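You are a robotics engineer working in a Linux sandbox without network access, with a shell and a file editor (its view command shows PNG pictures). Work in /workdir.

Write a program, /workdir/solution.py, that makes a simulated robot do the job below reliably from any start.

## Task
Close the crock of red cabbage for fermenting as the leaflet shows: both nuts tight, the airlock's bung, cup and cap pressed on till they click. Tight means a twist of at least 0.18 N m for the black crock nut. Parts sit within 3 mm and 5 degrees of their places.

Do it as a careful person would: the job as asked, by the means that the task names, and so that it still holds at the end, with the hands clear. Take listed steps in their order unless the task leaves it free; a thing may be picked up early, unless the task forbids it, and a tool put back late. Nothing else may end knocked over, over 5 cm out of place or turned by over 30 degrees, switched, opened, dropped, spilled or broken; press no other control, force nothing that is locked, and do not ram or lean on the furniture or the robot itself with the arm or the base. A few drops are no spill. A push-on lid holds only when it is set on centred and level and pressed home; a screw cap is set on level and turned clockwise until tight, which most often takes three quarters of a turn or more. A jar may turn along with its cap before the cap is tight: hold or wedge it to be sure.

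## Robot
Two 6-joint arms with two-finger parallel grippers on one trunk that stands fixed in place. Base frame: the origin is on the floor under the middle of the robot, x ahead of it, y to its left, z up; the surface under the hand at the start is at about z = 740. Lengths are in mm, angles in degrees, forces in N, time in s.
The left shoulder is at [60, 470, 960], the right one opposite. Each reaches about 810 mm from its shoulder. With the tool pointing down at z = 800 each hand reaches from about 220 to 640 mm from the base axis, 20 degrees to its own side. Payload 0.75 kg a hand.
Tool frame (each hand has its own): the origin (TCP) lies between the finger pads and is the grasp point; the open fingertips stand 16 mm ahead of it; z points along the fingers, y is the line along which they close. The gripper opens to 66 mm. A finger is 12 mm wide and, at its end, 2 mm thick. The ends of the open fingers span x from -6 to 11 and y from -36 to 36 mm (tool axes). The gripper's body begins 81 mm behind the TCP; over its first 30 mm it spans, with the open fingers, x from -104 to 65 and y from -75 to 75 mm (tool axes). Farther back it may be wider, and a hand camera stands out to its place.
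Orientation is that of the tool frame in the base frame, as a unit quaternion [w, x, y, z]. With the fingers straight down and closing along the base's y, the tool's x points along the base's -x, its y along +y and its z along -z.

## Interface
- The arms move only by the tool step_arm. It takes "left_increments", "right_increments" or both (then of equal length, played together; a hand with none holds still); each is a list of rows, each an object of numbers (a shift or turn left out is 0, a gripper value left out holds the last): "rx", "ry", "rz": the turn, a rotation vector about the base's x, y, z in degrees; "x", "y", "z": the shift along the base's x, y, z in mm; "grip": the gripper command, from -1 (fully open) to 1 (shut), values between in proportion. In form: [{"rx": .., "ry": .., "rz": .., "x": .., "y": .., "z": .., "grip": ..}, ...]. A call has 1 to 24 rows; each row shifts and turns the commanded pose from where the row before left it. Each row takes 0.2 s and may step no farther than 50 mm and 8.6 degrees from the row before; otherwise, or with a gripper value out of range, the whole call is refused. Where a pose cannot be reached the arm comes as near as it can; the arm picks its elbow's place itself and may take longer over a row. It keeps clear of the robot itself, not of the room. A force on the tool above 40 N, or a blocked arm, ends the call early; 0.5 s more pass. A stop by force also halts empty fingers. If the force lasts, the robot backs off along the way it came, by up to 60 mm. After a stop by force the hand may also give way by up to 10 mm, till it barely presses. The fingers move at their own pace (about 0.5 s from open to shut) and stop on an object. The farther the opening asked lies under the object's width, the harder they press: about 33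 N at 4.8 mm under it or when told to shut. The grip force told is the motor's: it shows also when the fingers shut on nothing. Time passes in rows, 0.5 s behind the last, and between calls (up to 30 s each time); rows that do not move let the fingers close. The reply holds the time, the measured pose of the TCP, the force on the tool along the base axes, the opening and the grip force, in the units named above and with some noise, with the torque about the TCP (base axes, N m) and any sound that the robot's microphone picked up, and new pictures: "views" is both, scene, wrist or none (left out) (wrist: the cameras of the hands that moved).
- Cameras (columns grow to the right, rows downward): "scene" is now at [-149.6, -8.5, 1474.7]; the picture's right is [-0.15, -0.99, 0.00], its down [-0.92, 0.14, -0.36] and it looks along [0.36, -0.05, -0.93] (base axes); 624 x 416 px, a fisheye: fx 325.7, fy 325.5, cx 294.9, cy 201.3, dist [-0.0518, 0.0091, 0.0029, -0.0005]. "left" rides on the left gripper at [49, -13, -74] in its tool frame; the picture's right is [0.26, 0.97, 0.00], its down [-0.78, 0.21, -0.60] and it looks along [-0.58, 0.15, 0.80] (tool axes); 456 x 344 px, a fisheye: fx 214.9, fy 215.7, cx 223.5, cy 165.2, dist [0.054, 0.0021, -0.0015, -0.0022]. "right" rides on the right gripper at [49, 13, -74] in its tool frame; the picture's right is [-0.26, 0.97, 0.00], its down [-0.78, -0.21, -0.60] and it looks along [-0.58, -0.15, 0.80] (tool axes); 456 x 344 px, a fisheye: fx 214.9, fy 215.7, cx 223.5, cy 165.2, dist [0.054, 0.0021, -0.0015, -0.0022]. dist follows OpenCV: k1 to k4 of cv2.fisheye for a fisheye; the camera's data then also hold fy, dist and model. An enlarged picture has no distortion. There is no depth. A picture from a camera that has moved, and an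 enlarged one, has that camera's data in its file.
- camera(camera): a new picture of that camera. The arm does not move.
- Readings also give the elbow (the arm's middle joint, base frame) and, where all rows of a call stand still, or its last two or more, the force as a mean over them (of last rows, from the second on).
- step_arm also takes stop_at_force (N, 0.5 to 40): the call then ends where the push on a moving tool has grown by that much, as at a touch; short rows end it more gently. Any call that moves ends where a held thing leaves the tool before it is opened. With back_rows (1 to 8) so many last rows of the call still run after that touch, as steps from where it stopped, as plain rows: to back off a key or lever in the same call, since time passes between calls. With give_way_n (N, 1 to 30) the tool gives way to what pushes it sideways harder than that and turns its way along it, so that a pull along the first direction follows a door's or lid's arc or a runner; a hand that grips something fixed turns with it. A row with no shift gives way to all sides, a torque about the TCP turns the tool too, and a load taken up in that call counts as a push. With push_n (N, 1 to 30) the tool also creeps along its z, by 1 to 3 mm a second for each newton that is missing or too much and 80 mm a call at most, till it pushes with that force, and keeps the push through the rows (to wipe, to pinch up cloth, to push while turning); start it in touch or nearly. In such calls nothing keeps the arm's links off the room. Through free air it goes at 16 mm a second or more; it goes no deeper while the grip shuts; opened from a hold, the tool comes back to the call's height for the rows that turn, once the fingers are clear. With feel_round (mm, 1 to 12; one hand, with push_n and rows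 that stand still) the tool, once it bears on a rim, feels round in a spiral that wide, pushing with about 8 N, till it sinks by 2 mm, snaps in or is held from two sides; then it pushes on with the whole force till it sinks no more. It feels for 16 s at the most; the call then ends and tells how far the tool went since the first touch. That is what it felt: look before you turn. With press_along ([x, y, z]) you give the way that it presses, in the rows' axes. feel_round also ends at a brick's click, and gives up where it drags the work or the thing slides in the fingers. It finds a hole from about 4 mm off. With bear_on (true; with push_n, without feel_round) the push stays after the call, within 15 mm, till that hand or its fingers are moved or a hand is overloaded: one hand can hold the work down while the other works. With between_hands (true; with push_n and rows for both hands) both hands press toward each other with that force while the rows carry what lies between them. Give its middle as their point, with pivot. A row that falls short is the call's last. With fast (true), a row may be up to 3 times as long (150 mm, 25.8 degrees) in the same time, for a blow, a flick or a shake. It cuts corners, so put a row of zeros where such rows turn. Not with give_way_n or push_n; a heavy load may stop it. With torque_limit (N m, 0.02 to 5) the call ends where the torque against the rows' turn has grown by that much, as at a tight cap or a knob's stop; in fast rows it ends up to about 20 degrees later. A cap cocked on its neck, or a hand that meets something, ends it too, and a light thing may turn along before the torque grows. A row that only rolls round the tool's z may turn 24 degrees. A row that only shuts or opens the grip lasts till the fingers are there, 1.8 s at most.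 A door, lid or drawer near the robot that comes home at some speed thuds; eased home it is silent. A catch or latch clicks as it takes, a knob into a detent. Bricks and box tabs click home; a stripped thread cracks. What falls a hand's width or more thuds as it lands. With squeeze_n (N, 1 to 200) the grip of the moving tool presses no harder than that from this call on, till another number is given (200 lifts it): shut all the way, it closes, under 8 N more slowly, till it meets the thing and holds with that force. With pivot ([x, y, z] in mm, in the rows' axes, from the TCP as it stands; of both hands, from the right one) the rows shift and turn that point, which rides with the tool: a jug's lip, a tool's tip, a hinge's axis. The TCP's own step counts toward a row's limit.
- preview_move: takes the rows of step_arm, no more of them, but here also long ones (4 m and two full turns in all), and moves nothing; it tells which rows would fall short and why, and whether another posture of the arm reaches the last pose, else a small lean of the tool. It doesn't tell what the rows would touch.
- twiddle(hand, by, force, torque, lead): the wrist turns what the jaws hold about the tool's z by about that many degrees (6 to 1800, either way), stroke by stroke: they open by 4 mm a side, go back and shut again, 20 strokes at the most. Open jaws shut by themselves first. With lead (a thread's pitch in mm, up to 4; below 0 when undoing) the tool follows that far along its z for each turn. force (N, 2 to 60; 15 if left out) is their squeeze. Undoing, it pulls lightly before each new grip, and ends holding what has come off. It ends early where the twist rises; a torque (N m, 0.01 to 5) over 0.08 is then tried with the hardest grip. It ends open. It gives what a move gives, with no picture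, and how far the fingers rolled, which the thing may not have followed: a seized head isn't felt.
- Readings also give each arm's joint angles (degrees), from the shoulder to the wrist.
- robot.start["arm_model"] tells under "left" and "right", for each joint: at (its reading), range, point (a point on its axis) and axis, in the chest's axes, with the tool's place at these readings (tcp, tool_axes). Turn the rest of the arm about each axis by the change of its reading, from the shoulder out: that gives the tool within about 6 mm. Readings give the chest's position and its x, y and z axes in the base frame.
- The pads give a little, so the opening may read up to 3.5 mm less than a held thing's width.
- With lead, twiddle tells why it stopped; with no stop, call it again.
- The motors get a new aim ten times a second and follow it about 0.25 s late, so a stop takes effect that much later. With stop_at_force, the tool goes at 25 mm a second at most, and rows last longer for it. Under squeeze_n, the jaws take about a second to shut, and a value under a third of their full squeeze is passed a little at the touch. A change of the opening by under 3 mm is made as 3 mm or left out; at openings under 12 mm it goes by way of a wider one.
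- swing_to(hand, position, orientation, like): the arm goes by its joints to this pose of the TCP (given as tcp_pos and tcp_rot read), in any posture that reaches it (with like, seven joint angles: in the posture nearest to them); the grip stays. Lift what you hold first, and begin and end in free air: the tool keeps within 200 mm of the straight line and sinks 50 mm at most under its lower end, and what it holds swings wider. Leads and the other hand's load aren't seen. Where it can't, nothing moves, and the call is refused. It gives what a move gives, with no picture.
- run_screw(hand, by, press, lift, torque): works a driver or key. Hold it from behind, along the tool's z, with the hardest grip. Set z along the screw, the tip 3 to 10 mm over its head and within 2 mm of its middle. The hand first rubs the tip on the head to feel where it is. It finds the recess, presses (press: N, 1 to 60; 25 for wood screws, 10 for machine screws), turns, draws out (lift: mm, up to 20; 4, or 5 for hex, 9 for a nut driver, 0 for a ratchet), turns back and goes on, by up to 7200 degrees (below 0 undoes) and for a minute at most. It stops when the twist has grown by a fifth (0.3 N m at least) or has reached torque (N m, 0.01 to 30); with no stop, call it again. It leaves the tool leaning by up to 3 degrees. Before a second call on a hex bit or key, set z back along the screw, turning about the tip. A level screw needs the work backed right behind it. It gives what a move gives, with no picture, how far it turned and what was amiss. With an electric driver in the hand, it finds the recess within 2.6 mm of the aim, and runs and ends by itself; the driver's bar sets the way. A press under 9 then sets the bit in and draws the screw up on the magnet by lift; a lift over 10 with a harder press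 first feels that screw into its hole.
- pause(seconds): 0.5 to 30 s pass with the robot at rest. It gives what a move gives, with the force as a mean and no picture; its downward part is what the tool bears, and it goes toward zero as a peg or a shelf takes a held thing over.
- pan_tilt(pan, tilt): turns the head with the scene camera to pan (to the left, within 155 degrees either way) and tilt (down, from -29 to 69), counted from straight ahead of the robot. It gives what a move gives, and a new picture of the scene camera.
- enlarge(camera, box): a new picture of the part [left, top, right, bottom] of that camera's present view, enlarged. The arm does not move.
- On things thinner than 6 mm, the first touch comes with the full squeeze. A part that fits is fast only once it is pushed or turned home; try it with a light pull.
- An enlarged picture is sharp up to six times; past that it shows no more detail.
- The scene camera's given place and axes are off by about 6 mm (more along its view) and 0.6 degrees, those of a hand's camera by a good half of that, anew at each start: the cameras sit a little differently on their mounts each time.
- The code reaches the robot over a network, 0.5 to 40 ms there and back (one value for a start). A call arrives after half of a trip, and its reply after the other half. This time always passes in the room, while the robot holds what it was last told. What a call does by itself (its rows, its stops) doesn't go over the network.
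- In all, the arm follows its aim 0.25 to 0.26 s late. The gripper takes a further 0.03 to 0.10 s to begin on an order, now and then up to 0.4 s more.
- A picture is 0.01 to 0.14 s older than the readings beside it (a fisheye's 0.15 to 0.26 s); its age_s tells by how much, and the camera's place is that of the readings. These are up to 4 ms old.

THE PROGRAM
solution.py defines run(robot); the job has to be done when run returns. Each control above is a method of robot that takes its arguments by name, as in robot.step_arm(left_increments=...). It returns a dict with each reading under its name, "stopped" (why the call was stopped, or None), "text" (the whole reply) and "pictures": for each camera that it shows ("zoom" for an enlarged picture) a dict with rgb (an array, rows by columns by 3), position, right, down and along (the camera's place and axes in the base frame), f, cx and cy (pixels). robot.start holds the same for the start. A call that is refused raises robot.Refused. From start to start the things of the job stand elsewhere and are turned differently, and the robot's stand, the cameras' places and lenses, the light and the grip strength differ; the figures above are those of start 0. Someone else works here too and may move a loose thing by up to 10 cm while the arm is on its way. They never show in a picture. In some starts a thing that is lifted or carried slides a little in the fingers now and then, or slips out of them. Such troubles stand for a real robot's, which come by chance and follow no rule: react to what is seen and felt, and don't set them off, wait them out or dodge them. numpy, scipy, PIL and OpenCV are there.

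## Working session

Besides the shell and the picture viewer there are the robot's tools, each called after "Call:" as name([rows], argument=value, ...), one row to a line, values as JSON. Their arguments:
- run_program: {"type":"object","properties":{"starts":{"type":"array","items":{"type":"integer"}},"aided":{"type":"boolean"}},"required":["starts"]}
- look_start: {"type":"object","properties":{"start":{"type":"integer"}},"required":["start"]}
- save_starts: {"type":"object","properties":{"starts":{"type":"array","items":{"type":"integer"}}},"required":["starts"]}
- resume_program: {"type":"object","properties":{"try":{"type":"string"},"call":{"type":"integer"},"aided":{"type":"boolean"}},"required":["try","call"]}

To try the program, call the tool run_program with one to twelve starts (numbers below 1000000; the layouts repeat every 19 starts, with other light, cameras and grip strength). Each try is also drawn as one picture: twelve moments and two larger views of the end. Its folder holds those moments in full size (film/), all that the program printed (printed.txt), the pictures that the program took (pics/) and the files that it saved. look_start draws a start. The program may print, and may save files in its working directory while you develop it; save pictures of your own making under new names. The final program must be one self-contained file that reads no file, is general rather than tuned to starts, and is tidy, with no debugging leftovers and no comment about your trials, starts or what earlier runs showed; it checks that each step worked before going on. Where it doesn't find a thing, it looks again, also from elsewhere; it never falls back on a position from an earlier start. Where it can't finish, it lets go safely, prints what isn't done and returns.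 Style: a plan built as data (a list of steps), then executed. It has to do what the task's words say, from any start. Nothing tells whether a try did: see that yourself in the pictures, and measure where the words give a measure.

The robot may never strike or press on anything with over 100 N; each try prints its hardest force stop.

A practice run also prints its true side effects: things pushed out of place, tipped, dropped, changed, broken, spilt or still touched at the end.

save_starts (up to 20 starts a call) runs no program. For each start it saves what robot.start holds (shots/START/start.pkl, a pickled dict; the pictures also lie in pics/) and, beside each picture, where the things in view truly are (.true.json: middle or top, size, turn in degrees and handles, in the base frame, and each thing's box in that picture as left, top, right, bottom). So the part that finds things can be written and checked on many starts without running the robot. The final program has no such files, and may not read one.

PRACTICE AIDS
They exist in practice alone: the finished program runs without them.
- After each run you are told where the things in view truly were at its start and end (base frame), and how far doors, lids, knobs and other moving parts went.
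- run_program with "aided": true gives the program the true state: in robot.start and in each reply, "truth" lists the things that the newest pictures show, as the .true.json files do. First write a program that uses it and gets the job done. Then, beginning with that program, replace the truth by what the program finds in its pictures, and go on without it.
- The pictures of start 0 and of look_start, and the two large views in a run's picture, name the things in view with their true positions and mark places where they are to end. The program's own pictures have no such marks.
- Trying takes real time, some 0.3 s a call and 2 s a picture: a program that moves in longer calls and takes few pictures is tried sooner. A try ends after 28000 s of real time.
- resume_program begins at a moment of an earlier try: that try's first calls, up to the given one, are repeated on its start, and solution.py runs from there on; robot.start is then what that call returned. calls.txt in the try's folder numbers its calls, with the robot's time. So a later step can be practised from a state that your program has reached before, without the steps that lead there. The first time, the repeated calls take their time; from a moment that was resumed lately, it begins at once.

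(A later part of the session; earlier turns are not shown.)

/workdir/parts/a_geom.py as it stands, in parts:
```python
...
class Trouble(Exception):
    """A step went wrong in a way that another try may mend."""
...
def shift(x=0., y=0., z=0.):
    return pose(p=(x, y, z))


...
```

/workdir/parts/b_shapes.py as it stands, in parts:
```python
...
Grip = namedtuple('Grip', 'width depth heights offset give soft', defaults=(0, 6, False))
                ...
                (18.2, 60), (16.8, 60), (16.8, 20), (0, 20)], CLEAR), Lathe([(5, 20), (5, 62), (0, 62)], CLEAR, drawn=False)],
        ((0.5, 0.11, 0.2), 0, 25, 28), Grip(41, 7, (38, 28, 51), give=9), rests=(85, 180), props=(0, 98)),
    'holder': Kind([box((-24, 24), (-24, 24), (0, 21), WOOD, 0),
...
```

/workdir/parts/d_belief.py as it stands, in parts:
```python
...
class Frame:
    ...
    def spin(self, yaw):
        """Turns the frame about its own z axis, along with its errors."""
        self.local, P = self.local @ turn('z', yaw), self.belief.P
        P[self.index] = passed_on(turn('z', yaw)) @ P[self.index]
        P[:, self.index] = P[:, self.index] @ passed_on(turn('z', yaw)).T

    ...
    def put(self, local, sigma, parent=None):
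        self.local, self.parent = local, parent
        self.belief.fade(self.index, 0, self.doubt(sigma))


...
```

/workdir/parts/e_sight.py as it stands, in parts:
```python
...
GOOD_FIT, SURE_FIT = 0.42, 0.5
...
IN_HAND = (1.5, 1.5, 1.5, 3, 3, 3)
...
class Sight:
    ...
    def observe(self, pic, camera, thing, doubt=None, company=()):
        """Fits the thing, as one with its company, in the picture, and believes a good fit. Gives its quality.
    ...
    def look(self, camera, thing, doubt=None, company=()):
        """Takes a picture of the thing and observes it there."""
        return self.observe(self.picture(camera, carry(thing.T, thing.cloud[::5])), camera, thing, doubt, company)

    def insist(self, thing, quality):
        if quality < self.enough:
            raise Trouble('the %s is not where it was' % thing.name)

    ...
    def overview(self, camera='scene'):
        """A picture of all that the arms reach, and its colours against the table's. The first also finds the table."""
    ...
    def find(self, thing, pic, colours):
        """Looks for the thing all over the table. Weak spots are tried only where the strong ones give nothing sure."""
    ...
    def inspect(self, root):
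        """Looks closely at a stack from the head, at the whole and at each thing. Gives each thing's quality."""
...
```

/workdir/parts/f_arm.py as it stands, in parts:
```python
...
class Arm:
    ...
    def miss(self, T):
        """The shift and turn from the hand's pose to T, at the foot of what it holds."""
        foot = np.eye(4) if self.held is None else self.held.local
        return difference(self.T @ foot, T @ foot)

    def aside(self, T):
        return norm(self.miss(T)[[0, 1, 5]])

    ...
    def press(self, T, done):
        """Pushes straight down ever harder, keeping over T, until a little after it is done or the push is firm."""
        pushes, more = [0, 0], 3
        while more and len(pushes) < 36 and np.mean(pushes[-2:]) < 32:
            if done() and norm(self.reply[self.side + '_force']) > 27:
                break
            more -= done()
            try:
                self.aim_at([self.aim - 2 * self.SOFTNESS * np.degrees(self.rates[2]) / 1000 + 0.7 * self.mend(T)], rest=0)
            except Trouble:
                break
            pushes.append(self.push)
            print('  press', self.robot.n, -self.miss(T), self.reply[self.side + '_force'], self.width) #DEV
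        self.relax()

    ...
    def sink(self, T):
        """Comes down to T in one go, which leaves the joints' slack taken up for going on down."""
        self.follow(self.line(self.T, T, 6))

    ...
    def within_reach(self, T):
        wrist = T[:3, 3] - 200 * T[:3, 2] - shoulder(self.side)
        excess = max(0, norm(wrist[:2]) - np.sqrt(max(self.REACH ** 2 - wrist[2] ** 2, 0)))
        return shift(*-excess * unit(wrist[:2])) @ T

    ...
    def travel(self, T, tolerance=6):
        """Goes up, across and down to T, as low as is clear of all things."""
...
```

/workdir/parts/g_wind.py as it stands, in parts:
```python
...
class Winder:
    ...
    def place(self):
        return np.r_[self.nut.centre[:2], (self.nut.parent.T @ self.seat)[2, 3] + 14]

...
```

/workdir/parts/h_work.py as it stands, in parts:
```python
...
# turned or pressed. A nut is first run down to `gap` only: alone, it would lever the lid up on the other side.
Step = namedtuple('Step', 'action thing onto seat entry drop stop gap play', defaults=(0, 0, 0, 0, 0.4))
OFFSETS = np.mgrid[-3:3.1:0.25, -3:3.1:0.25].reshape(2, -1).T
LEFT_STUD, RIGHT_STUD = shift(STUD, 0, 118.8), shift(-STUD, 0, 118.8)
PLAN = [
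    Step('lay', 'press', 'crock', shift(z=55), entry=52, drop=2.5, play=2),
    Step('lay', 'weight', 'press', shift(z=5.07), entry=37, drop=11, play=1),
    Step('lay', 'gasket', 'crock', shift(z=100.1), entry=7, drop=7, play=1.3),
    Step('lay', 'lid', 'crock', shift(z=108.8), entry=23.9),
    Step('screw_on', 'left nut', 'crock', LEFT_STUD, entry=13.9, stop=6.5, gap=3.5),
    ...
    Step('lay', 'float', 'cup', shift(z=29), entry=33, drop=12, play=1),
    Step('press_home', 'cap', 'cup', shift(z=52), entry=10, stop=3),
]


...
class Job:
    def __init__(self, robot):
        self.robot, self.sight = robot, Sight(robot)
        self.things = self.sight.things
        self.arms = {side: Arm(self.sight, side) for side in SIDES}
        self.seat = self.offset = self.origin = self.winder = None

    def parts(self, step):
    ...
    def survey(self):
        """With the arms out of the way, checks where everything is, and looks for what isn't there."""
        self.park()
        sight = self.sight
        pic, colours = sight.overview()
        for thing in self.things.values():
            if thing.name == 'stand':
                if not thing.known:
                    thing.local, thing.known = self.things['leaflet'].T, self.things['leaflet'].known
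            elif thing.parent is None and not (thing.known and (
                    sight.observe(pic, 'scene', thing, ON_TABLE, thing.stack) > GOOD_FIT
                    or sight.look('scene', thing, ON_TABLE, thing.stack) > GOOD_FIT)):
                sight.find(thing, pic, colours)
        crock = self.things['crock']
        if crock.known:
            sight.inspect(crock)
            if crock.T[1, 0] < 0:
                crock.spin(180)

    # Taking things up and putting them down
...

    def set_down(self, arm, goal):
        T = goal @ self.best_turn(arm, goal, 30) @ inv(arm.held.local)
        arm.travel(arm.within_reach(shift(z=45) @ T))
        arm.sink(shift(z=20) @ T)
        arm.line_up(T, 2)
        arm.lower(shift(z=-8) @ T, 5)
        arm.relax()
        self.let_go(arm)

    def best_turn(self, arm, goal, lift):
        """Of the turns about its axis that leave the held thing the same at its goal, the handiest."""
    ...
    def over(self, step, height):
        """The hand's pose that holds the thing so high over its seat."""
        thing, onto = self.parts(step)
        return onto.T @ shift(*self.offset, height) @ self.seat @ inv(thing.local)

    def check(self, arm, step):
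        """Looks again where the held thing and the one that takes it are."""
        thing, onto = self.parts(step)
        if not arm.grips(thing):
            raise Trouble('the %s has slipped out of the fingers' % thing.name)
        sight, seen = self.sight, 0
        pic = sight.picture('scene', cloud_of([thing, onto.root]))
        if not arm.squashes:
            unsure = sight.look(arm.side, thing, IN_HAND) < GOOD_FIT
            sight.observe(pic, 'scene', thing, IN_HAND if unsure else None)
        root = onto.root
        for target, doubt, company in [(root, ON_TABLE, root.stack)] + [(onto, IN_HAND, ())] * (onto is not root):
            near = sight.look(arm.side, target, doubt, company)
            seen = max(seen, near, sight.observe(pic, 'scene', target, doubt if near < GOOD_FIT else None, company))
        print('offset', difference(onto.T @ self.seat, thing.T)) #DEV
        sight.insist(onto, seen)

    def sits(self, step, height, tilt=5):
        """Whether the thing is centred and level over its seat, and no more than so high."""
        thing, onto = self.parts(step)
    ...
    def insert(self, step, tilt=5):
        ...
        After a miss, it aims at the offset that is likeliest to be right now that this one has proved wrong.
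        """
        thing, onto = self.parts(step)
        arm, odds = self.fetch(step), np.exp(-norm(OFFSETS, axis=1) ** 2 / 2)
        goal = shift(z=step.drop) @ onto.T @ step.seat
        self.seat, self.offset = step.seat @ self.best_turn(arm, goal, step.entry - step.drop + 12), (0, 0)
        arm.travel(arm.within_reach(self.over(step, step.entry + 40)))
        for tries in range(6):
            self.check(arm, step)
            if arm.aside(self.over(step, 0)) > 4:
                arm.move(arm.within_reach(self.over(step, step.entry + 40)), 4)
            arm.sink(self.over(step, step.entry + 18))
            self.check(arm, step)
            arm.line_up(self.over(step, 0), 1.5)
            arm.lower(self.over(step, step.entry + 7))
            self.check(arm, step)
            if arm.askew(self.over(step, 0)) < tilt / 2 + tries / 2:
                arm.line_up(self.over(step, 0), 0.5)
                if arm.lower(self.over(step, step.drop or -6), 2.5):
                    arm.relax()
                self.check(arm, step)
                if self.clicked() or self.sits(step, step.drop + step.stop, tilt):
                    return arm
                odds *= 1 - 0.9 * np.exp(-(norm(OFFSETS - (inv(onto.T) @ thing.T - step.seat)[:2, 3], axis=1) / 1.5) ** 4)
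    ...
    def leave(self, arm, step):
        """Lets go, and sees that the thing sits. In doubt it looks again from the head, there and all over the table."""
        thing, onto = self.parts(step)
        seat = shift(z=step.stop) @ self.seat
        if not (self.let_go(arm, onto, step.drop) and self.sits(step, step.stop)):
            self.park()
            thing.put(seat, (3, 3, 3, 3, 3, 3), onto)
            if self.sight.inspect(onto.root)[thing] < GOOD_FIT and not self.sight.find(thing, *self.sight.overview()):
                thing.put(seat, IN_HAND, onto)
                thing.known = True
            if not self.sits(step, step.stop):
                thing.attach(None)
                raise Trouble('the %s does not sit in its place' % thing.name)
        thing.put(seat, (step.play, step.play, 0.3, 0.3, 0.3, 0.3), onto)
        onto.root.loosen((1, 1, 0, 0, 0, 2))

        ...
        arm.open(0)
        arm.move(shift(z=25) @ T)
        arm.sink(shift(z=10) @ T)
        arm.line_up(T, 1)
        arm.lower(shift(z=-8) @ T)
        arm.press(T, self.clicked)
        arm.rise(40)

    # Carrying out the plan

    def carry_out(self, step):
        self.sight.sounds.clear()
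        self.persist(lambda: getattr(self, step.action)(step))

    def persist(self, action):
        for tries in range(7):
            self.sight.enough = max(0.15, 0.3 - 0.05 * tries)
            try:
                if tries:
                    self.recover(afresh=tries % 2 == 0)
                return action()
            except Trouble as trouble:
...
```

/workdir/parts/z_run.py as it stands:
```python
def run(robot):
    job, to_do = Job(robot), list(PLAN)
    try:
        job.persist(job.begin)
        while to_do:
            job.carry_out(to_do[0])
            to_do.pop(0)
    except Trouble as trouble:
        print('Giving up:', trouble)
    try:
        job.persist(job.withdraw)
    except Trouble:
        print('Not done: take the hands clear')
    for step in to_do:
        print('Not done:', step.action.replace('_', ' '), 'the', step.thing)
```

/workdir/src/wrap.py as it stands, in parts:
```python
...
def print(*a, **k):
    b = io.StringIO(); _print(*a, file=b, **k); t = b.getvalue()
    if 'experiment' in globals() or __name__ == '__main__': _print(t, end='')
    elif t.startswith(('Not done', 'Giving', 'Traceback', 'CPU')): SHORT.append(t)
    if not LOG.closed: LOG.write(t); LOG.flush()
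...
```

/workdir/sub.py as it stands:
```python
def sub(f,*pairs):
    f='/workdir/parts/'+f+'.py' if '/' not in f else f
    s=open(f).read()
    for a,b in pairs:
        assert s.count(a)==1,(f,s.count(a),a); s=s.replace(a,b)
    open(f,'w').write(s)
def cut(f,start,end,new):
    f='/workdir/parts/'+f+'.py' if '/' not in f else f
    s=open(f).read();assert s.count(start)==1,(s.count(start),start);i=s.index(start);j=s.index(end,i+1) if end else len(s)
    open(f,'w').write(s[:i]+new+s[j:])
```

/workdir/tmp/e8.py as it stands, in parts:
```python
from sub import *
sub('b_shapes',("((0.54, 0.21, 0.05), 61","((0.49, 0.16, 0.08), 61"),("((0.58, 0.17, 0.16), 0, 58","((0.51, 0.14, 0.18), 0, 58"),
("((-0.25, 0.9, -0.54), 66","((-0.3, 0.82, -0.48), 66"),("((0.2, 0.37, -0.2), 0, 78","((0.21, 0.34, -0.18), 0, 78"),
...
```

```bash
cd /workdir && cat parts/d_belief.py parts/a_geom.py; cat src/wrap.py; cat build.py
```

```text
# ---------------------------------------------------------------- What is believed, and how surely

class Belief:
    """The joint covariance of all frames' errors. Each frame takes up its own corrections."""

    def __init__(self):
        self.P, self.frames = np.zeros((0, 0)), []

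    def enter(self, frame, sigma):
        frame.belief, frame.index = self, len(self.P) + np.arange(len(sigma))
        self.P = np.pad(self.P, (0, len(sigma)))
        self.P[frame.index, frame.index] = np.square(sigma)
        self.frames.append(frame)

    def fade(self, index, kept, added):
        self.P[index] *= kept
        self.P[:, index] *= kept
        self.P[np.ix_(index, index)] += added

    def correct(self, H, S, y, info):
        """Takes in that H x, of covariance S, is best put at y, given news of the weight `info`."""
        cross = self.P @ H.T
        step = cross @ np.linalg.solve(S, y)
        self.P -= cross @ info @ np.linalg.solve(np.eye(6) + S @ info, cross.T)
        self.P = (self.P + self.P.T) / 2
        for frame in self.frames:
            frame.absorb(step[frame.index])


class Frame:
    """A pose on a parent frame, or in the room."""

    def __init__(self, belief, local, sigma, parent=None):
        self.local, self.parent = local, parent
        belief.enter(self, sigma)

    @property
    def T(self):
        return self.local if self.parent is None else self.parent.T @ self.local

    def absorb(self, step):
        self.local = self.local @ nudge(step)

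    def jacobian(self):
        J = np.zeros((6, len(self.belief.P)))
        J[:, self.index] = np.eye(6)
        return J if self.parent is None else J + passed_on(self.local) @ self.parent.jacobian()

    def seen_from(self, other):
        """This frame's pose in the other, and how that hangs on the errors."""
        if other is None:
            return self.T, self.jacobian()
        local = inv(other.T) @ self.T
        return local, self.jacobian() - passed_on(local) @ other.jacobian()

    def attach(self, parent):
        self.local, J = self.seen_from(parent)
        self.parent, P = parent, self.belief.P
        P[self.index] = J @ P
        P[:, self.index] = P @ J.T

    def spin(self, yaw):
        """Turns the frame about its own z axis, along with its errors."""
        self.local, P = self.local @ turn('z', yaw), self.belief.P
        P[self.index] = passed_on(turn('z', yaw)) @ P[self.index]
        P[:, self.index] = P[:, self.index] @ passed_on(turn('z', yaw)).T

    def doubt(self, sigma):
        """The covariance, in this frame's axes, of shifts and turns with these spreads about the base's axes."""
        R = np.kron(np.eye(2), self.T[:3, :3])
        return R.T @ np.diag(np.square(sigma)) @ R

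    def loosen(self, sigma):
        self.belief.fade(self.index, 1, self.doubt(sigma))

    def put(self, local, sigma, parent=None):
        self.local, self.parent = local, parent
        self.belief.fade(self.index, 0, self.doubt(sigma))


class HandFrame:
    """Where a hand truly is, given its readings."""
    SPREAD = np.r_[1, 1, 1, 3, 3, 4,                # the joints' offsets
                   0, 0.2, 0.3, 1, 1, 0,            # their sag, for each N m
                   [0.004] * 6,                     # the scale of their readings
                   1.5, 1.5, 1.5, 0.2, 0.2, 0.2,    # the place of the shoulder
                   0.8, 0.8, 0.8, 0.2, 0.2, 0.2]    # a rest that changes along the way
    MIDDLE = np.array([0, 30, 70, 0, 60, 0])

    def __init__(self, belief, side, read):
        self.side, self.read, self.load, self.errors = side, read, 0., np.zeros(30)
        belief.enter(self, self.SPREAD)
        self.absorb(0)

    def terms(self, q):
        return np.array([np.ones(6), weight_torques(links(self.side, q), self.load), q - self.MIDDLE])

    def chain(self, read):
        q, at = joints(self.side, read), shift(*shoulder(self.side))
        base = at @ nudge(self.errors[18:24]) @ inv(at)
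        return [base @ T for T in links(self.side, q + (self.terms(q) * self.errors[:18].reshape(3, 6)).sum(0))]

    def true(self, read):
        return self.chain(read)[-1] @ FLANGE @ nudge(self.errors[24:])

    def reading_for(self, T):
        read = T @ inv(self.T) @ self.read
        for _ in range(3):
            read = read @ inv(self.true(read)) @ T
        return read

    def absorb(self, step):
        self.errors = self.errors + step
        self.T = self.true(self.read)

    def take_reading(self, read):
        d = difference(self.read, read)
        kept = np.exp(-(norm(d[:3]) + 3 * norm(d[3:])) / 200)
        self.belief.fade(self.index[24:], kept, np.diag((1 - kept ** 2) * self.SPREAD[24:] ** 2))
        self.read = read
        self.absorb(np.r_[np.zeros(24), (kept - 1) * self.errors[24:]])

    def jacobian(self):
        by_joint = np.kron(np.eye(2), self.T[:3, :3].T) @ rates(self.chain(self.read), self.T[:3, 3])
        J = np.zeros((6, len(self.belief.P)))
        J[:, self.index] = np.hstack([by_joint * term for term in self.terms(joints(self.side, self.read))]
                                     + [passed_on(shift(*-shoulder(self.side)) @ self.T), np.eye(6)])
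        return J


class Thing(Frame):
    def __init__(self, belief, name, kind):
        super().__init__(belief, np.eye(4), np.zeros(6))
        self.name, self.kind, self.known, self.missed, self.tried = name, kind, False, [], []
        step = np.clip(max(np.abs(body.v).max() for body in kind.shape) / 16, 4, 20)
        self.cloud = np.concatenate([body.points(step) for body in kind.shape if body.solid])
        self.middle = np.array([0, 0, self.cloud[:, 2].max() / 2])
        self.radius = norm(self.cloud - self.middle, axis=1).max()
        self.overhang = 150 if name == 'leaflet' else 12
        self.lying = next((tilt for tilt in kind.rests if tilt % 180), 0)

    @property
    def root(self):
        """The lowest thing of the stack that it is part of."""
        return self.parent.root if isinstance(self.parent, Thing) else self

    @property
    def stack(self):
        """The thing and all that lies on it, from the bottom up."""
        riders = [frame for frame in self.belief.frames if isinstance(frame, Thing) and frame.parent is self]
        return sorted([self] + [thing for rider in riders for thing in rider.stack], key=lambda thing: thing.T[2, 3])

    def shape(self, company):
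        """Its bodies and those of other things, as one. What lies deep inside it has no edges."""
        return self.kind.shape + [Placed(body, T, thing.root is not self or T[2, 3] > self.kind.mark[3] - 20)
                                  for thing in company if thing is not self
                                  for T in [inv(self.T) @ thing.T] for body in thing.kind.shape]

    @property
    def mark(self):
        """The mark of the topmost thing of its stack that covers it."""
        top = [thing for thing in self.stack if thing.kind.mark[2] >= self.kind.mark[2]][-1]
        return (*top.kind.mark[:3], top.kind.mark[3] + top.T[2, 3] - self.T[2, 3])

    @property
    def centre(self):
        return carry(self.T, self.middle)

    @property
    def tilt(self):
        return angle(self.T[:3, 2], (0, 0, 1))

    def resting(self, xy, tilt=0, yaw=0):
        """Its pose on the table, with its middle over xy."""
        T = turn('z', yaw) @ turn('y', tilt) @ shift(*-self.middle)
        low = min(carry(T, self.cloud)[:, 2].min(), carry(T, [0, 0, 0])[2])
        return shift(*xy[:2], TABLE - low) @ T


"""Closes the crock of red cabbage as its leaflet shows.

Known shapes are fitted to the edges in the pictures. One Kalman filter holds where the things are and how far
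the arms and cameras truly lie from their readings. Lengths are in mm, angles in degrees, forces in N.
"""
import re
from collections import namedtuple
from functools import partial
from itertools import product

import cv2
import numpy as np
from numpy.linalg import inv, norm
from scipy.interpolate import interp1d
from scipy.spatial import ConvexHull, cKDTree
from scipy.spatial.transform import Rotation

TABLE = 740.0
SIDES = {'left': 1, 'right': -1}


class Trouble(Exception):
    """A step went wrong in a way that another try may mend."""


# ---------------------------------------------------------------- Poses (4 x 4 matrices)

def unit(v):
    return v / np.maximum(norm(v, axis=-1, keepdims=True), 1e-12)


def pose(R=np.eye(3), p=(0, 0, 0)):
    T = np.eye(4)
    T[:3, :3], T[:3, 3] = R, p
    return T


def shift(x=0., y=0., z=0.):
    return pose(p=(x, y, z))


def turn(axis, angle):
    c, s = np.cos(np.radians(angle)), np.sin(np.radians(angle))
    i, j = {'x': (1, 2), 'y': (2, 0), 'z': (0, 1)}[axis]
    T = np.eye(4)
    T[i, i], T[i, j], T[j, i], T[j, j] = c, -s, s, c
    return T


def carry(T, X):
    return np.asarray(X, float) @ T[:3, :3].T + T[:3, 3]


def nudge(d):
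    """The motion with shift d[:3] and rotation vector d[3:]."""
    return pose(cv2.Rodrigues(np.radians(d[3:6]))[0], d[:3])


def difference(A, B):
    """Shift and rotation vector from A to B, in the base's axes."""
    return np.r_[B[:3, 3] - A[:3, 3], Rotation.from_matrix(B[:3, :3] @ A[:3, :3].T).as_rotvec(degrees=True)]


def displaced(A, d):
    return pose(nudge(d)[:3, :3] @ A[:3, :3], A[:3, 3] + d[:3])


def between(A, B, share):
    return displaced(A, difference(A, B) * share)


def passed_on(T):
    """Maps a nudge of a frame to the nudge of another frame that rides on it at T."""
    back = T[:3, :3].T
    return np.block([[back, back @ np.radians(np.cross(np.eye(3), T[:3, 3]).T)], [np.zeros((3, 3)), back]])


def angle(a, b):
    return np.degrees(np.arccos(np.clip(unit(np.asarray(a, float)) @ unit(np.asarray(b, float)), -1, 1)))


def heading(v):
    return np.degrees(np.arctan2(v[1], v[0]))


def pointing(azimuth, lean):
    """The tool pointing down, then leant so that its fingers point toward the azimuth."""
    return turn('z', azimuth) @ turn('y', 180 - lean)


# ---------------------------------------------------------------- The arm's six joints

LINKS = (('z', (0, 0, 0), 0), ('y', (0, 0, 0), 0), ('y', (59.55, 0, 300), -90),
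         ('x', (300, 0, 0), 0), ('y', (0, 0, 0), 0), ('x', (0, 0, 0), 0))
FLANGE = shift(x=200) @ turn('y', 90)
MASSES = ((1, 0.79, (42, 0, 210)), (2, 0.32, (105, 0, 0)), (3, 0.41, (-50, 0, 0)), (4, 0.12, (47, 0, 0)),
          (5, 0.68, (108, 0, 22)))


def shoulder(side):
    return np.array([60., 470 * SIDES[side], 960])


def links(side, q):
    frames = [shift(*shoulder(side))]
    for (axis, offset, zero), value in zip(LINKS, q):
        frames.append(frames[-1] @ shift(*offset) @ turn(axis, value + zero))
    return frames[1:]


def forward(side, q):
    return links(side, q)[-1] @ FLANGE


def rates(frames, point):
    """How a point of the hand shifts and turns for a degree of each joint (6 x 6, base axes)."""
    axes = np.array([T[:3, 'xyz'.index(link[0])] for T, link in zip(frames, LINKS)])
    return np.c_[np.radians(np.cross(axes, point - np.array([T[:3, 3] for T in frames]))), axes].T


def weight_torques(frames, load):
    torques = np.zeros(6)
    for last, mass, centre in MASSES + ((5, load, (205, 0, 0)),):
        torques[:last + 1] -= 0.562 * mass * rates(frames, carry(frames[last], centre))[2, :last + 1]
    return torques


def joints(side, T):
    """The joint angles for one tool pose or many, elbow up; an elbow of 11.2 is stretched out."""
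    R, upper, crook = T[..., :3, :3], np.hypot(59.55, 300), np.arctan2(59.55, 300)
    w = T[..., :3, 3] - 200 * R[..., 2] - shoulder(side)
    waist, far = np.arctan2(w[..., 1], w[..., 0]), np.clip(norm(w, axis=-1), 10, upper + 300 - 1e-6)
    rise = np.arcsin(w[..., 2] / norm(w, axis=-1)) + np.arccos((upper ** 2 + far ** 2 - 300 ** 2) / (2 * upper * far))
    lift = np.pi / 2 - crook - rise
    elbow = np.pi + crook - np.arccos((upper ** 2 + 300 ** 2 - far ** 2) / (600 * upper))
    forearm = Rotation.from_euler('ZY', np.stack([waist, lift + elbow - np.pi / 2], -1)).as_matrix()
    M = forearm.swapaxes(-1, -2) @ R @ FLANGE[:3, :3].T
    return np.degrees(np.stack([waist, lift, elbow, np.arctan2(M[..., 1, 0], -M[..., 2, 0]),
                                np.arccos(np.clip(M[..., 0, 0], -1, 1)), np.arctan2(M[..., 0, 1], M[..., 0, 2])], -1))


LOWEST = np.array([-100, -70, 27, -125, 14, -160])
HIGHEST = np.array([100, 65.5, 160, 125, 118, 160])
STOPS = np.array([[-170, -100, 5, -170, -100, -170], [170, 67, 174, 170, 122, 170]])
EASY = np.array([20, 15, 25, 50, 20, 50])


def strain(q):
    """0 for an easy posture, growing toward the joints' limits, infinite past them."""
    room = np.minimum(q - LOWEST, HIGHEST - q) / EASY
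    return np.where(room.min(-1) < 0, np.inf, (np.maximum(1 - room, 0) ** 2).sum(-1))




# ======================= development only
import pickle, base64, zlib, time, traceback
np.set_printoptions(precision=2, suppress=True, linewidth=200)
import builtins, io
_print, LOG, SHORT = builtins.print, open('dev.txt', 'w'), []
def print(*a, **k):
    b = io.StringIO(); _print(*a, file=b, **k); t = b.getvalue()
    if 'experiment' in globals() or __name__ == '__main__': _print(t, end='')
    elif t.startswith(('Not done', 'Giving', 'Traceback', 'CPU')): SHORT.append(t)
    if not LOG.closed: LOG.write(t); LOG.flush()
class Spy:
    def __init__(s, robot):
        s.r, s.start, s.Refused, s.n, s.truth, s.log, s.where, s.busy = robot, robot.start, robot.Refused, CALL0, {}, [], {}, ''
    def __getattr__(s, name):
        if name.startswith('__'): raise AttributeError(name)
        def call(**k):
            if name != 'enlarge': flush()
            r = getattr(s.r, name)(**k); s.n += 1
            for t in r.get('truth') or []: s.truth[(t['name'], t['centre'][1] > 1e9)] = (s.n, t)
            if r.get('truth'): s.last_truth = r['truth']
            for t in r.get('truth') or []:
                nm = t['name'].split()[-1]
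                if nm != 'nut' and 'yaw' in t:
                    o = s.where.get(nm)
                    if o and nm != getattr(s, 'busy', '') and norm(np.subtract(o[1], t['centre'])) > 3.5: print('   MOVED %s %s -> %s between %d and %d' % (nm, o[1], t['centre'], o[0], s.n))
                    s.where[nm] = (s.n, t['centre'])
            s.log.append((s.n, name, k, {a: b for a, b in r.items() if a != 'pictures'}))
            if name not in ('enlarge', 'camera', 'pan_tilt'):
                extra = [l for l in r['text'].split('\n') if not any(l.startswith(p) for p in ('t:', 'left_', 'right_', 'chest', 'head pan', 'truth', 'left joints allow', 'right joints allow')) and 'stops so far' not in l]
                if any(e.strip() for e in extra): print('   [%d %s] %s' % (s.n, name, ' | '.join(extra)[:400]))
            return r
        return call
_observe, _picture = Sight.observe, Sight.picture
SHOWN = {'pic': None}
FITS = []
def plain(o):
    if isinstance(o, (Lathe, Block, Placed, Picture)): return {'__c': type(o).__name__, **{k: plain(v.astype(np.uint8) if k == 'rgb' else {} if k == 'slopes' else v) for k, v in o.__dict__.items() if k not in ('shown', 'pixels')}}
    return type(o)(map(plain, o)) if type(o) in (list, tuple) else o
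def unplain(o):
    if isinstance(o, dict) and '__c' in o:
        x = object.__new__(globals()[o['__c']]); x.__dict__.update({k: v.astype(np.float32) if k == 'rgb' else unplain(v) for k, v in o.items()})
        if o['__c'] == 'Picture': x.pixels = np.dstack([x.rgb, speckle_of(x.rgb)])
        return x
    return type(o)(map(unplain, o)) if type(o) in (list, tuple) else o
def dumps_fit(args): return pickle.dumps(plain(args))
def flush():
    for S in OPENED:
        if S['tag']:
            cv2.imwrite('v%04d_%s.jpg' % (S['n'], S['cam']), S['im'][..., ::-1], [1, 88])
            if VERBOSE: print('   v%04d %s %s' % (S['n'], S['cam'], ' '.join(S['tag'])))
    OPENED.clear()
OPENED = []
def picture(self, camera, X, margin=6):
    pic = _picture(self, camera, X, margin)
    if pic is not None: pic.shown = dict(n=self.robot.n, cam=camera, tag=[], im=pic.rgb.astype(np.uint8)); OPENED.append(pic.shown)
    return pic
def observe(self, pic, camera, thing, *a):
    where = thing.seen_from(self.cameras[camera])[0]
    snap = dict(things={t.name: (t.T, getattr(t.parent, 'name', None)) for t in self.known(*[]) + [thing]}, hands={k: (h.read, h.errors, h.load) for k, h in self.hands.items()}, cam=self.cameras[camera].T, widths=dict(self.widths))
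    ok = _observe(self, pic, camera, thing, *a)
    if pic is not None and hasattr(pic, 'shown'):
        SHOWN = pic.shown
        fit = self.last_fit
        FITS.append(dict(n=SHOWN['n'], cam=camera, name=thing.name, a=(a[:1] or (None,)) + ([t.name for t in a[1]] if a[1:] else [],), q=fit.quality, S=self.last_S, f=pic.f, c=pic.c, snap=snap))
        if not SHOWN['tag']: cv2.imwrite('p%04d.jpg' % SHOWN['n'], pic.rgb[..., ::-1].astype(np.uint8), [1, 95, cv2.IMWRITE_JPEG_SAMPLING_FACTOR, cv2.IMWRITE_JPEG_SAMPLING_FACTOR_444])
        SHOWN['tag'].append('%s:%.2f' % (thing.name[:3].upper() if a[1:] and len(a[1]) > 1 else thing.name[:3], fit.quality) + ('(%.1f,%.1f)' % (norm(fit.nudge[:3]), norm(fit.nudge[3:])) if fit.quality > GOOD_FIT else ''))
        if fit.outline is not None:
            at = where @ nudge(fit.nudge); w = fit.outline.match(at, 1.5)[1]
            for p, k in zip(pic.pixel(carry(at, fit.outline.X)), w):
                cv2.circle(SHOWN['im'], (int(p[0] * 16), int(p[1] * 16)), 14, (0, 255, 255) if k > .3 else (255, 0, 255), -1, cv2.LINE_AA, 4)
    return ok
Sight.observe, Sight.picture = observe, picture
def versus(job, *names):
    out = []
    for t in getattr(job.robot, 'last_truth', []):
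        k = t['name'].split()[-1]
        ths = [th for th in job.sight.known() if th.name.split()[-1] == k and (not names or th.name in names)]
        if k == 'leaflet': continue
        if not ths:
            if not names: out.append(k + ' UNKNOWN')
            continue
        th = min(ths, key=lambda th: norm(th.centre - t['centre']))
        if names and k == 'nut' and norm(th.centre - t['centre']) > 40: continue
        out.append('%s %s t%.0f/%.0f' % (k, (th.centre - t['centre']).round(0).astype(int).tolist(), th.tilt, t['tilt']) + (' @%s %s' % (t['centre'], t['foot_top_z']) if names else ''))
    if out: print('   vs truth:', '; '.join(out))
def traced(cls, name, after=None):
    old = getattr(cls, name)
    def new(self, *a, **k):
        print('>> %d %s %s' % (self.robot.n, name, ' '.join(getattr(x, 'name', None) or getattr(x, 'side', None) or getattr(x, 'thing', '') for x in a if isinstance(x, (Thing, Arm, Step)))))
        if name in SAVE_AT: save(self, a, name); self.robot.where.pop(self.robot.busy, 0); self.robot.busy = a[0].thing
        try: return old(self, *a, **k)
        finally:
            flush()
            if after: after(self, *a)
    setattr(cls, name, new)
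def state(job):
    fr = [{k: v for k, v in f.__dict__.items() if k in ('local', 'errors', 'read', 'load', 'known', 'index')} for f in job.sight.belief.frames]
    F = job.sight.belief.frames
    return dict(n=job.robot.n, P=job.sight.belief.P, fr=fr, par=[F.index(f.parent) if getattr(f, 'parent', None) is not None else None for f in F],
                table=job.sight.table, mounts=job.sight.mounts, widths=job.sight.widths,
                lenses={c: {**{k: v for k, v in l.items() if k != 'rgb'}, 'shape': np.shape(l['rgb'])} for c, l in job.sight.lenses.items()},
                arms={s: dict(aim=a.aim, droop=a.droop, held=a.held and a.held.name) for s, a in job.arms.items()},
                job={k: v for k, v in job.__dict__.items() if k not in ('robot', 'sight', 'things', 'arms', 'winder')})
def save(job, a, name):
    pickle.dump(state(job), open('state_%04d_%s.pkl' % (job.robot.n, name), 'wb'))
def restore(robot):
    SS = pickle.loads(zlib.decompress(base64.b64decode(STATE)))
    if 'left_tcp_pos' not in robot.start: robot.start = {k: v for k, v in robot.pause(seconds=.5).items() if k != 'pictures'}
    S = min(SS, key=lambda S: sum(norm(S['fr'][i]['read'][:3, 3] - robot.start[s + '_tcp_pos']) for i, s in ((0, 'left'), (2, 'right'))))
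    robot.n += S['n']
    robot.start = {**robot.start, 'pictures': {c: {**l, 'rgb': np.zeros(l['shape'], np.uint8)} for c, l in S['lenses'].items()}}
    job = Job(robot); W = job.sight; F = W.belief.frames
    W.belief.P, W.table, W.mounts, W.widths = S['P'], S['table'], S['mounts'], S['widths']
    for f, d, p in zip(F, S['fr'], S['par']):
        f.__dict__.update(d)
        if isinstance(f, HandFrame): f.absorb(0)
        else: f.parent = None if p is None else F[p]
    for s, a in job.arms.items():
        d = S['arms'][s]; a.aim, a.held = d['aim'], d['held'] and job.things[d['held']]; a.droop = d.get('droop', a.droop)
    job.__dict__.update(S['job'])
    return job
SAVE_AT = ('carry_out',)
traced(Job, 'survey', lambda job, *a: VERBOSE and versus(job))
traced(Job, 'pick', lambda job, arm, thing, *a: versus(job, thing.name))
for name in ('check', 'leave'): traced(Job, name, lambda job, arm, step, *a: versus(job, step.thing, step.onto))
for name in ('carry_out', 'set_down', 'recover', 'calibrate', 'tamp'): traced(Job, name)
traced(Job, 'withdraw', lambda job: (job.survey(), save(job, 0, 'end')))
_run = run
def run(robot):
    spy = Spy(robot)
    try: (experiment if 'experiment' in globals() else _run)(spy)
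    except Exception: print(traceback.format_exc()[-1200:])
    flush(); pickle.dump(FITS, open('fits.pkl', 'wb')); print('CPU %.0f s' % time.process_time()); LOG.close(); _print(''.join(SHORT)[-500:]); pickle.dump(spy.log, open('log.pkl', 'wb'))
#!/usr/bin/env python3
"""build.py [final] [exp=src/x.py] [state=runs/../state.pkl] [quiet]"""
import sys,glob,zlib,base64,pickle
A=dict((a.split('=')+[1])[:2] for a in sys.argv[1:])
s=''.join(open(f).read() for f in sorted(glob.glob('/workdir/parts/*.py')))
if 'final' in A: s=''.join(l for l in s.splitlines(True) if '#DEV' not in l)
else:
    raw=pickle.dumps([pickle.load(open(f,'rb')) for f in A['state'].split(',')]) if 'state' in A else None
    s+='\n\nVERBOSE=%r\nCALL0=%d\nSTATE=%r\n'%(int(A.get('v',0)),0,base64.b64encode(zlib.compress(raw)) if raw else None)
    s+=open('/workdir/src/wrap.py').read()
    if 'exp' in A: s+='\n'+open(A['exp']).read()
compile(s,'solution.py','exec');open('/workdir/solution.py','w').write(s);print(len(s.splitlines()),'lines')
```

```bash
cd /workdir && cp -r parts old/parts_ctx13a && cat > tmp/e1.py <<'EOF'
from sub import *
sub('b_shapes', ("Grip(41, 7, (38, 28, 51), give=9)", "Grip(41, 7, (38, 28, 51), give=6.5)"))
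sub('f_arm', ("""        while more and len(pushes) < 36 and np.mean(pushes[-2:]) < 32:
""", """        while more and len(pushes) < 36 and np.mean(pushes[-2:]) < 32 and self.miss(T)[2] < 9:
"""))
sub('h_work',
("""Step = namedtuple('Step', 'action thing onto seat entry drop stop gap play', defaults=(0, 0, 0, 0, 0.4))
""", """Step = namedtuple('Step', 'action thing onto seat entry drop stop gap play', defaults=(None, None, 0, 0, 0, 0, 0.4))
"""),
("""    Step('press_home', 'cap', 'cup', shift(z=52), entry=10, stop=3),
""", """    Step('press_home', 'cap', 'cup', shift(z=52), entry=10, stop=3),
    Step('look_over', 'crock'),
"""),
("""        self.seat = self.offset = self.origin = self.winder = None
""", """        self.to_do = set(range(len(PLAN)))
        self.seat = self.offset = self.origin = self.winder = None
"""),
("""            sight.inspect(crock)
            if crock.T[1, 0] < 0:
                crock.spin(180)
""", """            for thing, quality in reversed(sight.inspect(crock).items()):
                if thing is not crock and 0 < quality < 0.3:
                    self.rule_out_stray(thing)
            if crock.T[1, 0] < 0:
                crock.spin(180)

    def rule_out_stray(self, thing):
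        \"\"\"Searches the table for a thing that is not clearly seen in its place. If it is there, its steps are due again.\"\"\"
        local, parent = thing.local, thing.parent
        if self.sight.find(thing, *self.sight.overview()):
            self.to_do |= {number for number, step in enumerate(PLAN) if step.thing == thing.name}
            self.sight.sounds.clear()
            raise Trouble('the %s lies on the table' % thing.name)
        thing.put(local, IN_HAND, parent)
        thing.known = True
"""),
("""    def set_down(self, arm, goal):
        T = goal @ self.best_turn(arm, goal, 30) @ inv(arm.held.local)
        arm.travel(arm.within_reach(shift(z=45) @ T))
        arm.sink(shift(z=20) @ T)
""", """    def set_down(self, arm, goal, margin=20):
        T = goal @ self.best_turn(arm, goal, 30) @ inv(arm.held.local)
        arm.travel(arm.within_reach(shift(z=margin + 25) @ T))
        arm.sink(shift(z=margin) @ T)
"""),
("""        \"\"\"Looks again where the held thing and the one that takes it are.\"\"\"
""", """        \"\"\"Looks again where the held thing and the one that takes it are. Gives how well the held one is seen.\"\"\"
"""),
("""        sight, seen = self.sight, 0
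""", """        sight, seen, held = self.sight, 0, 1
"""),
("""            unsure = sight.look(arm.side, thing, IN_HAND) < GOOD_FIT
            sight.observe(pic, 'scene', thing, IN_HAND if unsure else None)
""", """            held = sight.look(arm.side, thing, IN_HAND)
            held = max(held, sight.observe(pic, 'scene', thing, IN_HAND if held < GOOD_FIT else None))
"""),
("""        sight.insist(onto, seen)

""", """        sight.insist(onto, seen)
        return held

"""),
("""            self.check(arm, step)
            if arm.aside(self.over(step, 0)) > 4:
""", """            seen = self.check(arm, step)
            if arm.aside(self.over(step, 0)) > 4:
"""),
("""            arm.sink(self.over(step, step.entry + 18))
            self.check(arm, step)
""", """            arm.sink(self.over(step, step.entry + 18))
            if max(seen, self.check(arm, step)) < self.sight.enough + 0.04:
                self.set_down(arm, self.origin, 40)
                raise Trouble('the %s has shifted in the fingers' % thing.name)
"""),
("""            if self.sight.inspect(onto.root)[thing] < GOOD_FIT and not self.sight.find(thing, *self.sight.overview()):
                thing.put(seat, IN_HAND, onto)
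                thing.known = True
""", """            if self.sight.inspect(onto.root)[thing] < GOOD_FIT:
                self.rule_out_stray(thing)
"""),
("""    # Carrying out the plan

    def carry_out(self, step):
        self.sight.sounds.clear()
        self.persist(lambda: getattr(self, step.action)(step))
""", """    def look_over(self, _):
        self.survey()

    # Carrying out the plan

    def advance(self):
        \"\"\"Carries out the first step that is due.\"\"\"
        number = min(self.to_do)
        getattr(self, PLAN[number].action)(PLAN[number])
        self.to_do.remove(number)
        self.sight.sounds.clear()
"""))
sub('z_run',
("""    job, to_do = Job(robot), list(PLAN)
""", """    job = Job(robot)
"""),
("""        while to_do:
            job.carry_out(to_do[0])
            to_do.pop(0)
""", """        for _ in range(2 * len(PLAN)):
            if job.to_do:
                job.persist(job.advance)
"""),
("""    for step in to_do:
        print('Not done:', step.action.replace('_', ' '), 'the', step.thing)
""", """    for number in sorted(job.to_do):
        print('Not done:', PLAN[number].action.replace('_', ' '), 'the', PLAN[number].thing)
"""))
EOF
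./py tmp/e1.py; cat steps.py; cat src/x9.py; cat sec.sh; cat parts/c_vision.py
```

```text
"""steps.py RUN : calls per step, troubles"""
import sys,glob,re
for d in sorted(glob.glob('runs/%s_start*'%sys.argv[1]),key=lambda d:int(d.split('start')[1])):
    out=[];last=None;extra=[]
    for l in open(d+'/dev.txt'):
        m=re.match(r'>> (\d+) (carry_out|withdraw) ?(.*)',l)
        if m:
            if last: out.append('%s:%d%s'%(last[1],int(m[1])-last[0],''.join(extra)))
            last=(int(m[1]),''.join(w[:3] for w in m[3].split()));extra=[]
        elif l.startswith('Trouble'):
            t='['+l[9:].strip().replace('the ','')[:42]+']'
            if extra and extra[-1].startswith(t): extra[-1]+='*'
            else: extra.append(t)
        elif 'MOVED' in l: extra.append('{%s}'%l.split()[1])
        elif ' tamp' in l: extra.append('(tamp)')
        elif 'set_down' in l: extra.append('~')
        elif l.startswith(('Traceback','Not done')): extra.append('!')
    print(d[5:],' '.join(out),''.join(extra))
def experiment(robot):
    job = restore(robot)
    job.carry_out(PLAN[-1])
    job.park(); job.survey()
    T = {t['name'].split()[-1]: t for l in robot.log for t in l[3].get('truth') or []}
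    print('END', [(k, T[k]['centre'], T[k]['tilt']) for k in ('crock', 'bung', 'cap', 'float')])
#!/bin/bash
# sec.sh RUN START from to
awk "/carry_out $4/&&f{exit} /carry_out $3/{f=1} f" runs/$1_start$2/dev.txt | sed 's/np.float64//g; s/\([0-9]\.[0-9][0-9]\)[0-9]*/\1/g' | cut -c1-${W:-200}
# ---------------------------------------------------------------- Fitting shapes to pictures

def features(pixels):
    """Log brightness, red - green, blue - green, and speckle."""
    red, green, blue, speckle = np.moveaxis(pixels, -1, 0)
    total = red + green + blue + 30
    return np.stack([np.log(total), (red - green) / total, (blue - green) / total, speckle], -1)


def speckle_of(rgb):
    corners = cv2.cornerMinEigenVal(np.log(cv2.GaussianBlur(rgb, (0, 0), 1).sum(-1) + 30), 7)
    speckle = np.clip((np.sqrt(np.abs(corners)) - 0.012) / 0.028, 0, 1)
    return cv2.GaussianBlur(cv2.erode(cv2.dilate(speckle, np.ones((5, 5))), np.ones((9, 9))), (0, 0), 1)


def contrasts():
    """The weights for a change of features that tell each material from each other one behind it."""
    gap = features(COLOURS)[:, None] - features(COLOURS)
    weights = gap / np.square([0.7, 0.06, 0.06, 0.4])
    weights /= (weights * gap).sum(-1, keepdims=True) + 1e-9
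    weights[:, [ANY, STEEL]], weights[[ANY, STEEL]] = ON_GREEN[:, None], 0
    return weights


CONTRAST = contrasts()


def strength(change, contrast):
    """How much a change of features, from outside to inside, looks like the edge. With no contrast, any does."""
    signed = np.maximum((change * contrast[:, None]).sum(-1), 0)
    return np.where(contrast.any(1)[:, None], signed, norm(change * [0.9, 2.5, 2.5, 0], axis=-1))


def camera_pose(data):
    axes = np.array([data['right'], data['down'], data['along']]).T
    return pose(Rotation.from_matrix(axes).as_matrix(), data['position'])


def fisheye_pixel(lens, X):
    off = np.arctan2(norm(X[:, :2], axis=1), X[:, 2])[:, None]
    bent = off * (1 + lens['dist'][0] * off ** 2 + lens['dist'][1] * off ** 4)
    return unit(X[:, :2]) * bent * lens['f'] + [lens['cx'], lens['cy']]


def sample(image, uv):
    uv = np.clip(uv, -9, 9999).astype(np.float32)
    return cv2.remap(image, uv[..., 0], uv[..., 1], cv2.INTER_LINEAR, borderMode=cv2.BORDER_REPLICATE)


class Picture:
    """An enlarged picture; T is the camera's pose as the robot tells it."""

    def __init__(self, data, camera):
        self.rgb, self.T, self.camera = np.asarray(data['rgb'], np.float32), camera_pose(data), camera
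        self.f, self.c = data['f'], np.array([data['cx'], data['cy']]) - 0.5
        self.pixels = np.dstack([self.rgb, speckle_of(self.rgb)])
        self.size, self.slopes = np.array(self.rgb.shape[1::-1]), {}

    def slope(self, blur):
        if blur not in self.slopes:
            F = cv2.GaussianBlur(features(cv2.GaussianBlur(self.pixels, (0, 0), 0.8)), (0, 0), blur)
            self.slopes[blur] = [2.5 * blur * np.gradient(F, axis=k) for k in (1, 0)]
        return self.slopes[blur]

    def pixel(self, X):
        return X[..., :2] / np.maximum(X[..., 2:], 1e-3) * self.f + self.c

    def shows(self, uv):
        return ((uv > 3) & (uv < self.size - 4)).all(-1)


class Outline:
    """The edge points of a shape that a picture should show; `where` is the shape's pose in the camera."""

    def __init__(self, pic, shape, where, others):
        eye = inv(where)[:3, 3]
        step = np.clip(7 * norm(eye) / pic.f, 0.8, 12)
        found = [e for body in shape if body.drawn for e in body.edges(eye, step)]
        X, T, N = [np.concatenate([e[i] for e in found] + [np.zeros((0, 3))]) for i in range(3)]
        look = np.concatenate([np.full(len(e[0]), e[3]) for e in found] + [np.zeros(0, int)])
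        out = unit(np.cross(T, eye - X))
        out *= np.sign((out * N).sum(1, keepdims=True) + 1e-9)
        P = carry(where, X)
        keep = (P[:, 2] > 15) & pic.shows(pic.pixel(P))
        for body in shape:
            keep[keep] = ~body.hides((X + 0.12 * out)[keep], eye)
        for other, at in others:
            back = inv(at)
            for body in other:
                keep[keep] = ~body.hides(carry(back @ where, (X + 0.3 * out)[keep]), back[:3, 3])
        beyond = (X + 0.7 * out + 300 * unit(X + 0.7 * out - eye))[keep]
        behind = np.full(len(beyond), ANY)
        for other, at in [*others, (shape, where)]:
            back = inv(at)
            for body in other:
                behind[body.hides(carry(back @ where, beyond), back[:3, 3])] = body.look
        self.pic, self.X, self.uv, self.look = pic, X[keep], pic.pixel(P[keep]), look[keep]
        self.contrast = CONTRAST[self.look, behind]
        self.worth = np.where(self.contrast.any(1) | (self.look == STEEL), 1, np.where(self.look == ANY, 0.25, 0.1))
        self.t = unit(pic.pixel(carry(where, (X + 0.05 * T)[keep])) - self.uv)
        self.n = self.t[:, ::-1] * [1, -1]
        self.n *= np.sign(((pic.pixel(carry(where, (X + 0.05 * out)[keep])) - self.uv) * self.n).sum(1, keepdims=True))

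    def moved(self, where):
        """How far each point moves across its edge (pixels) when the shape stands at `where`."""
        return ((self.pic.pixel(carry(where, self.X)) - self.uv) * self.n).sum(1)

    def rates(self, where):
        return np.array([self.moved(where @ nudge(d)) - self.moved(where) for d in np.eye(6) * 0.01]).T / 0.01

    def score(self, where, nudges, blur):
        """For each of many nudges, how well the edge points would lie on edges."""
        k = np.linspace(0, len(self.X) - 1, min(110, len(self.X))).astype(int)
        R = where[:3, :3] @ Rotation.from_rotvec(nudges[:, 3:], degrees=True).as_matrix()
        uv = self.pic.pixel(self.X[k] @ R.swapaxes(1, 2) + carry(where, nudges[:, :3])[:, None]).swapaxes(0, 1)
        gx, gy = [sample(g, uv) for g in self.pic.slope(blur)]
        power = strength(-gx * self.n[k, :1, None] - gy * self.n[k, 1:, None], self.contrast[k])
        return np.average(np.where(self.pic.shows(uv), power / (power + 0.3), 0.15), 0, self.worth[k])

    def search(self, reach):
        """Finds, across each edge point, up to three likely edges within `reach` pixels."""
        s = np.arange(-reach - 3, reach + 4)
        line = self.uv[:, None] + s[:, None] * self.n[:, None]
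        pixels = sum(sample(self.pic.pixels, line + k * self.t[:, None]) for k in (-2, -0.7, 0.7, 2)) / 4
        F, rgb = features(pixels), pixels[..., :3]
        power = strength(F[:, :-4] + F[:, 1:-3] - F[:, 3:-1] - F[:, 4:], self.contrast) / 2
        sharp = norm(rgb[:, :-4] + 2 * rgb[:, 1:-3] - 2 * rgb[:, 3:-1] - rgb[:, 4:], axis=-1)
        sharp = np.where((self.look == STONE)[:, None], 400 * power, sharp)
        a, b, c = sharp[:, :-2], sharp[:, 1:-1], sharp[:, 2:]
        power = np.where((b > a) & (b >= c) & (b > 12), power[:, 1:-1], 0)
        best = np.argsort(-power, 1)[:, :3]
        rows = np.arange(len(best))[:, None]
        self.offset = (s[3:-3] + (a - c) / np.minimum(2 * (a - 2 * b + c), -1e-6))[rows, best]
        self.trust = np.clip((power[rows, best] - 0.04) / 0.2, 0, 1)

    def match(self, where, slack):
        """The misses (pixels) to the likeliest edges, and their weights."""
        miss = self.offset - self.moved(where)[:, None]
        weight = self.trust / (1 + (miss / slack / np.where(self.look == STONE, 2, 1)[:, None]) ** 2) ** 2
        rows, best = np.arange(len(miss)), weight.argmax(1)
        return miss[rows, best], weight[rows, best]


Fit = namedtuple('Fit', 'quality support nudge info outline')
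NO_FIT = Fit(0., 0., np.zeros(6), np.zeros((6, 6)), None)
FEWEST_POINTS = 14


def rough_fit(outline, where, S):
    """A random search, ever finer, for the nudge within the covariance S that puts the outline on edges."""
    A = outline.rates(where)
    spread = np.sqrt(((A @ S) * A).sum(1).max())
    size = np.ptp(outline.uv, axis=0).max()
    draw, root = np.random.default_rng(0), np.linalg.cholesky(S)
    seeds, scale, count = np.zeros((1, 6)), 1.3, int(np.clip(spread ** 2 * 8, 300, 3000))
    while spread * scale > 2:
        blur = float(np.clip(np.round(min(spread * scale / 3, size / 12)), 1.5, 7))
        tried = np.r_[seeds, np.repeat(seeds, count, 0) + draw.normal(size=(len(seeds) * count, 6)) * scale]
        score = outline.score(where, tried @ root.T, blur) - 0.002 * (tried ** 2).sum(1)
        seeds, scale, count = tried[np.argsort(-score)[:8]], scale * 0.4, 45
    return root @ seeds[0]


def fit_shape(pic, shape, where, S, others=()):
    """Fits a shape whose pose in the camera is `where`, with covariance S. The quality runs from 0 to 1."""
    outline = Outline(pic, shape, where, others)
    if len(outline.X) < FEWEST_POINTS:
        return NO_FIT
    y, prior = rough_fit(outline, where, S), inv(S)
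    for reach, slacks in ((9, (5, 3.5, 2.5)), (5, (2.5, 1.8, 1.5, 1.5))):
        outline = Outline(pic, shape, where @ nudge(y), others)
        if len(outline.X) < FEWEST_POINTS:
            return NO_FIT
        outline.search(reach)
        A = outline.rates(where @ nudge(y))
        for slack in slacks:
            miss, weight = outline.match(where @ nudge(y), slack)
            info = A.T @ (A * weight[:, None])
            y = y + np.linalg.solve(info + prior, A.T @ (weight * miss) - prior @ y)
    support = weight @ outline.worth
    return Fit(support / (outline.worth.sum() + 3), support, y, info, outline)
```

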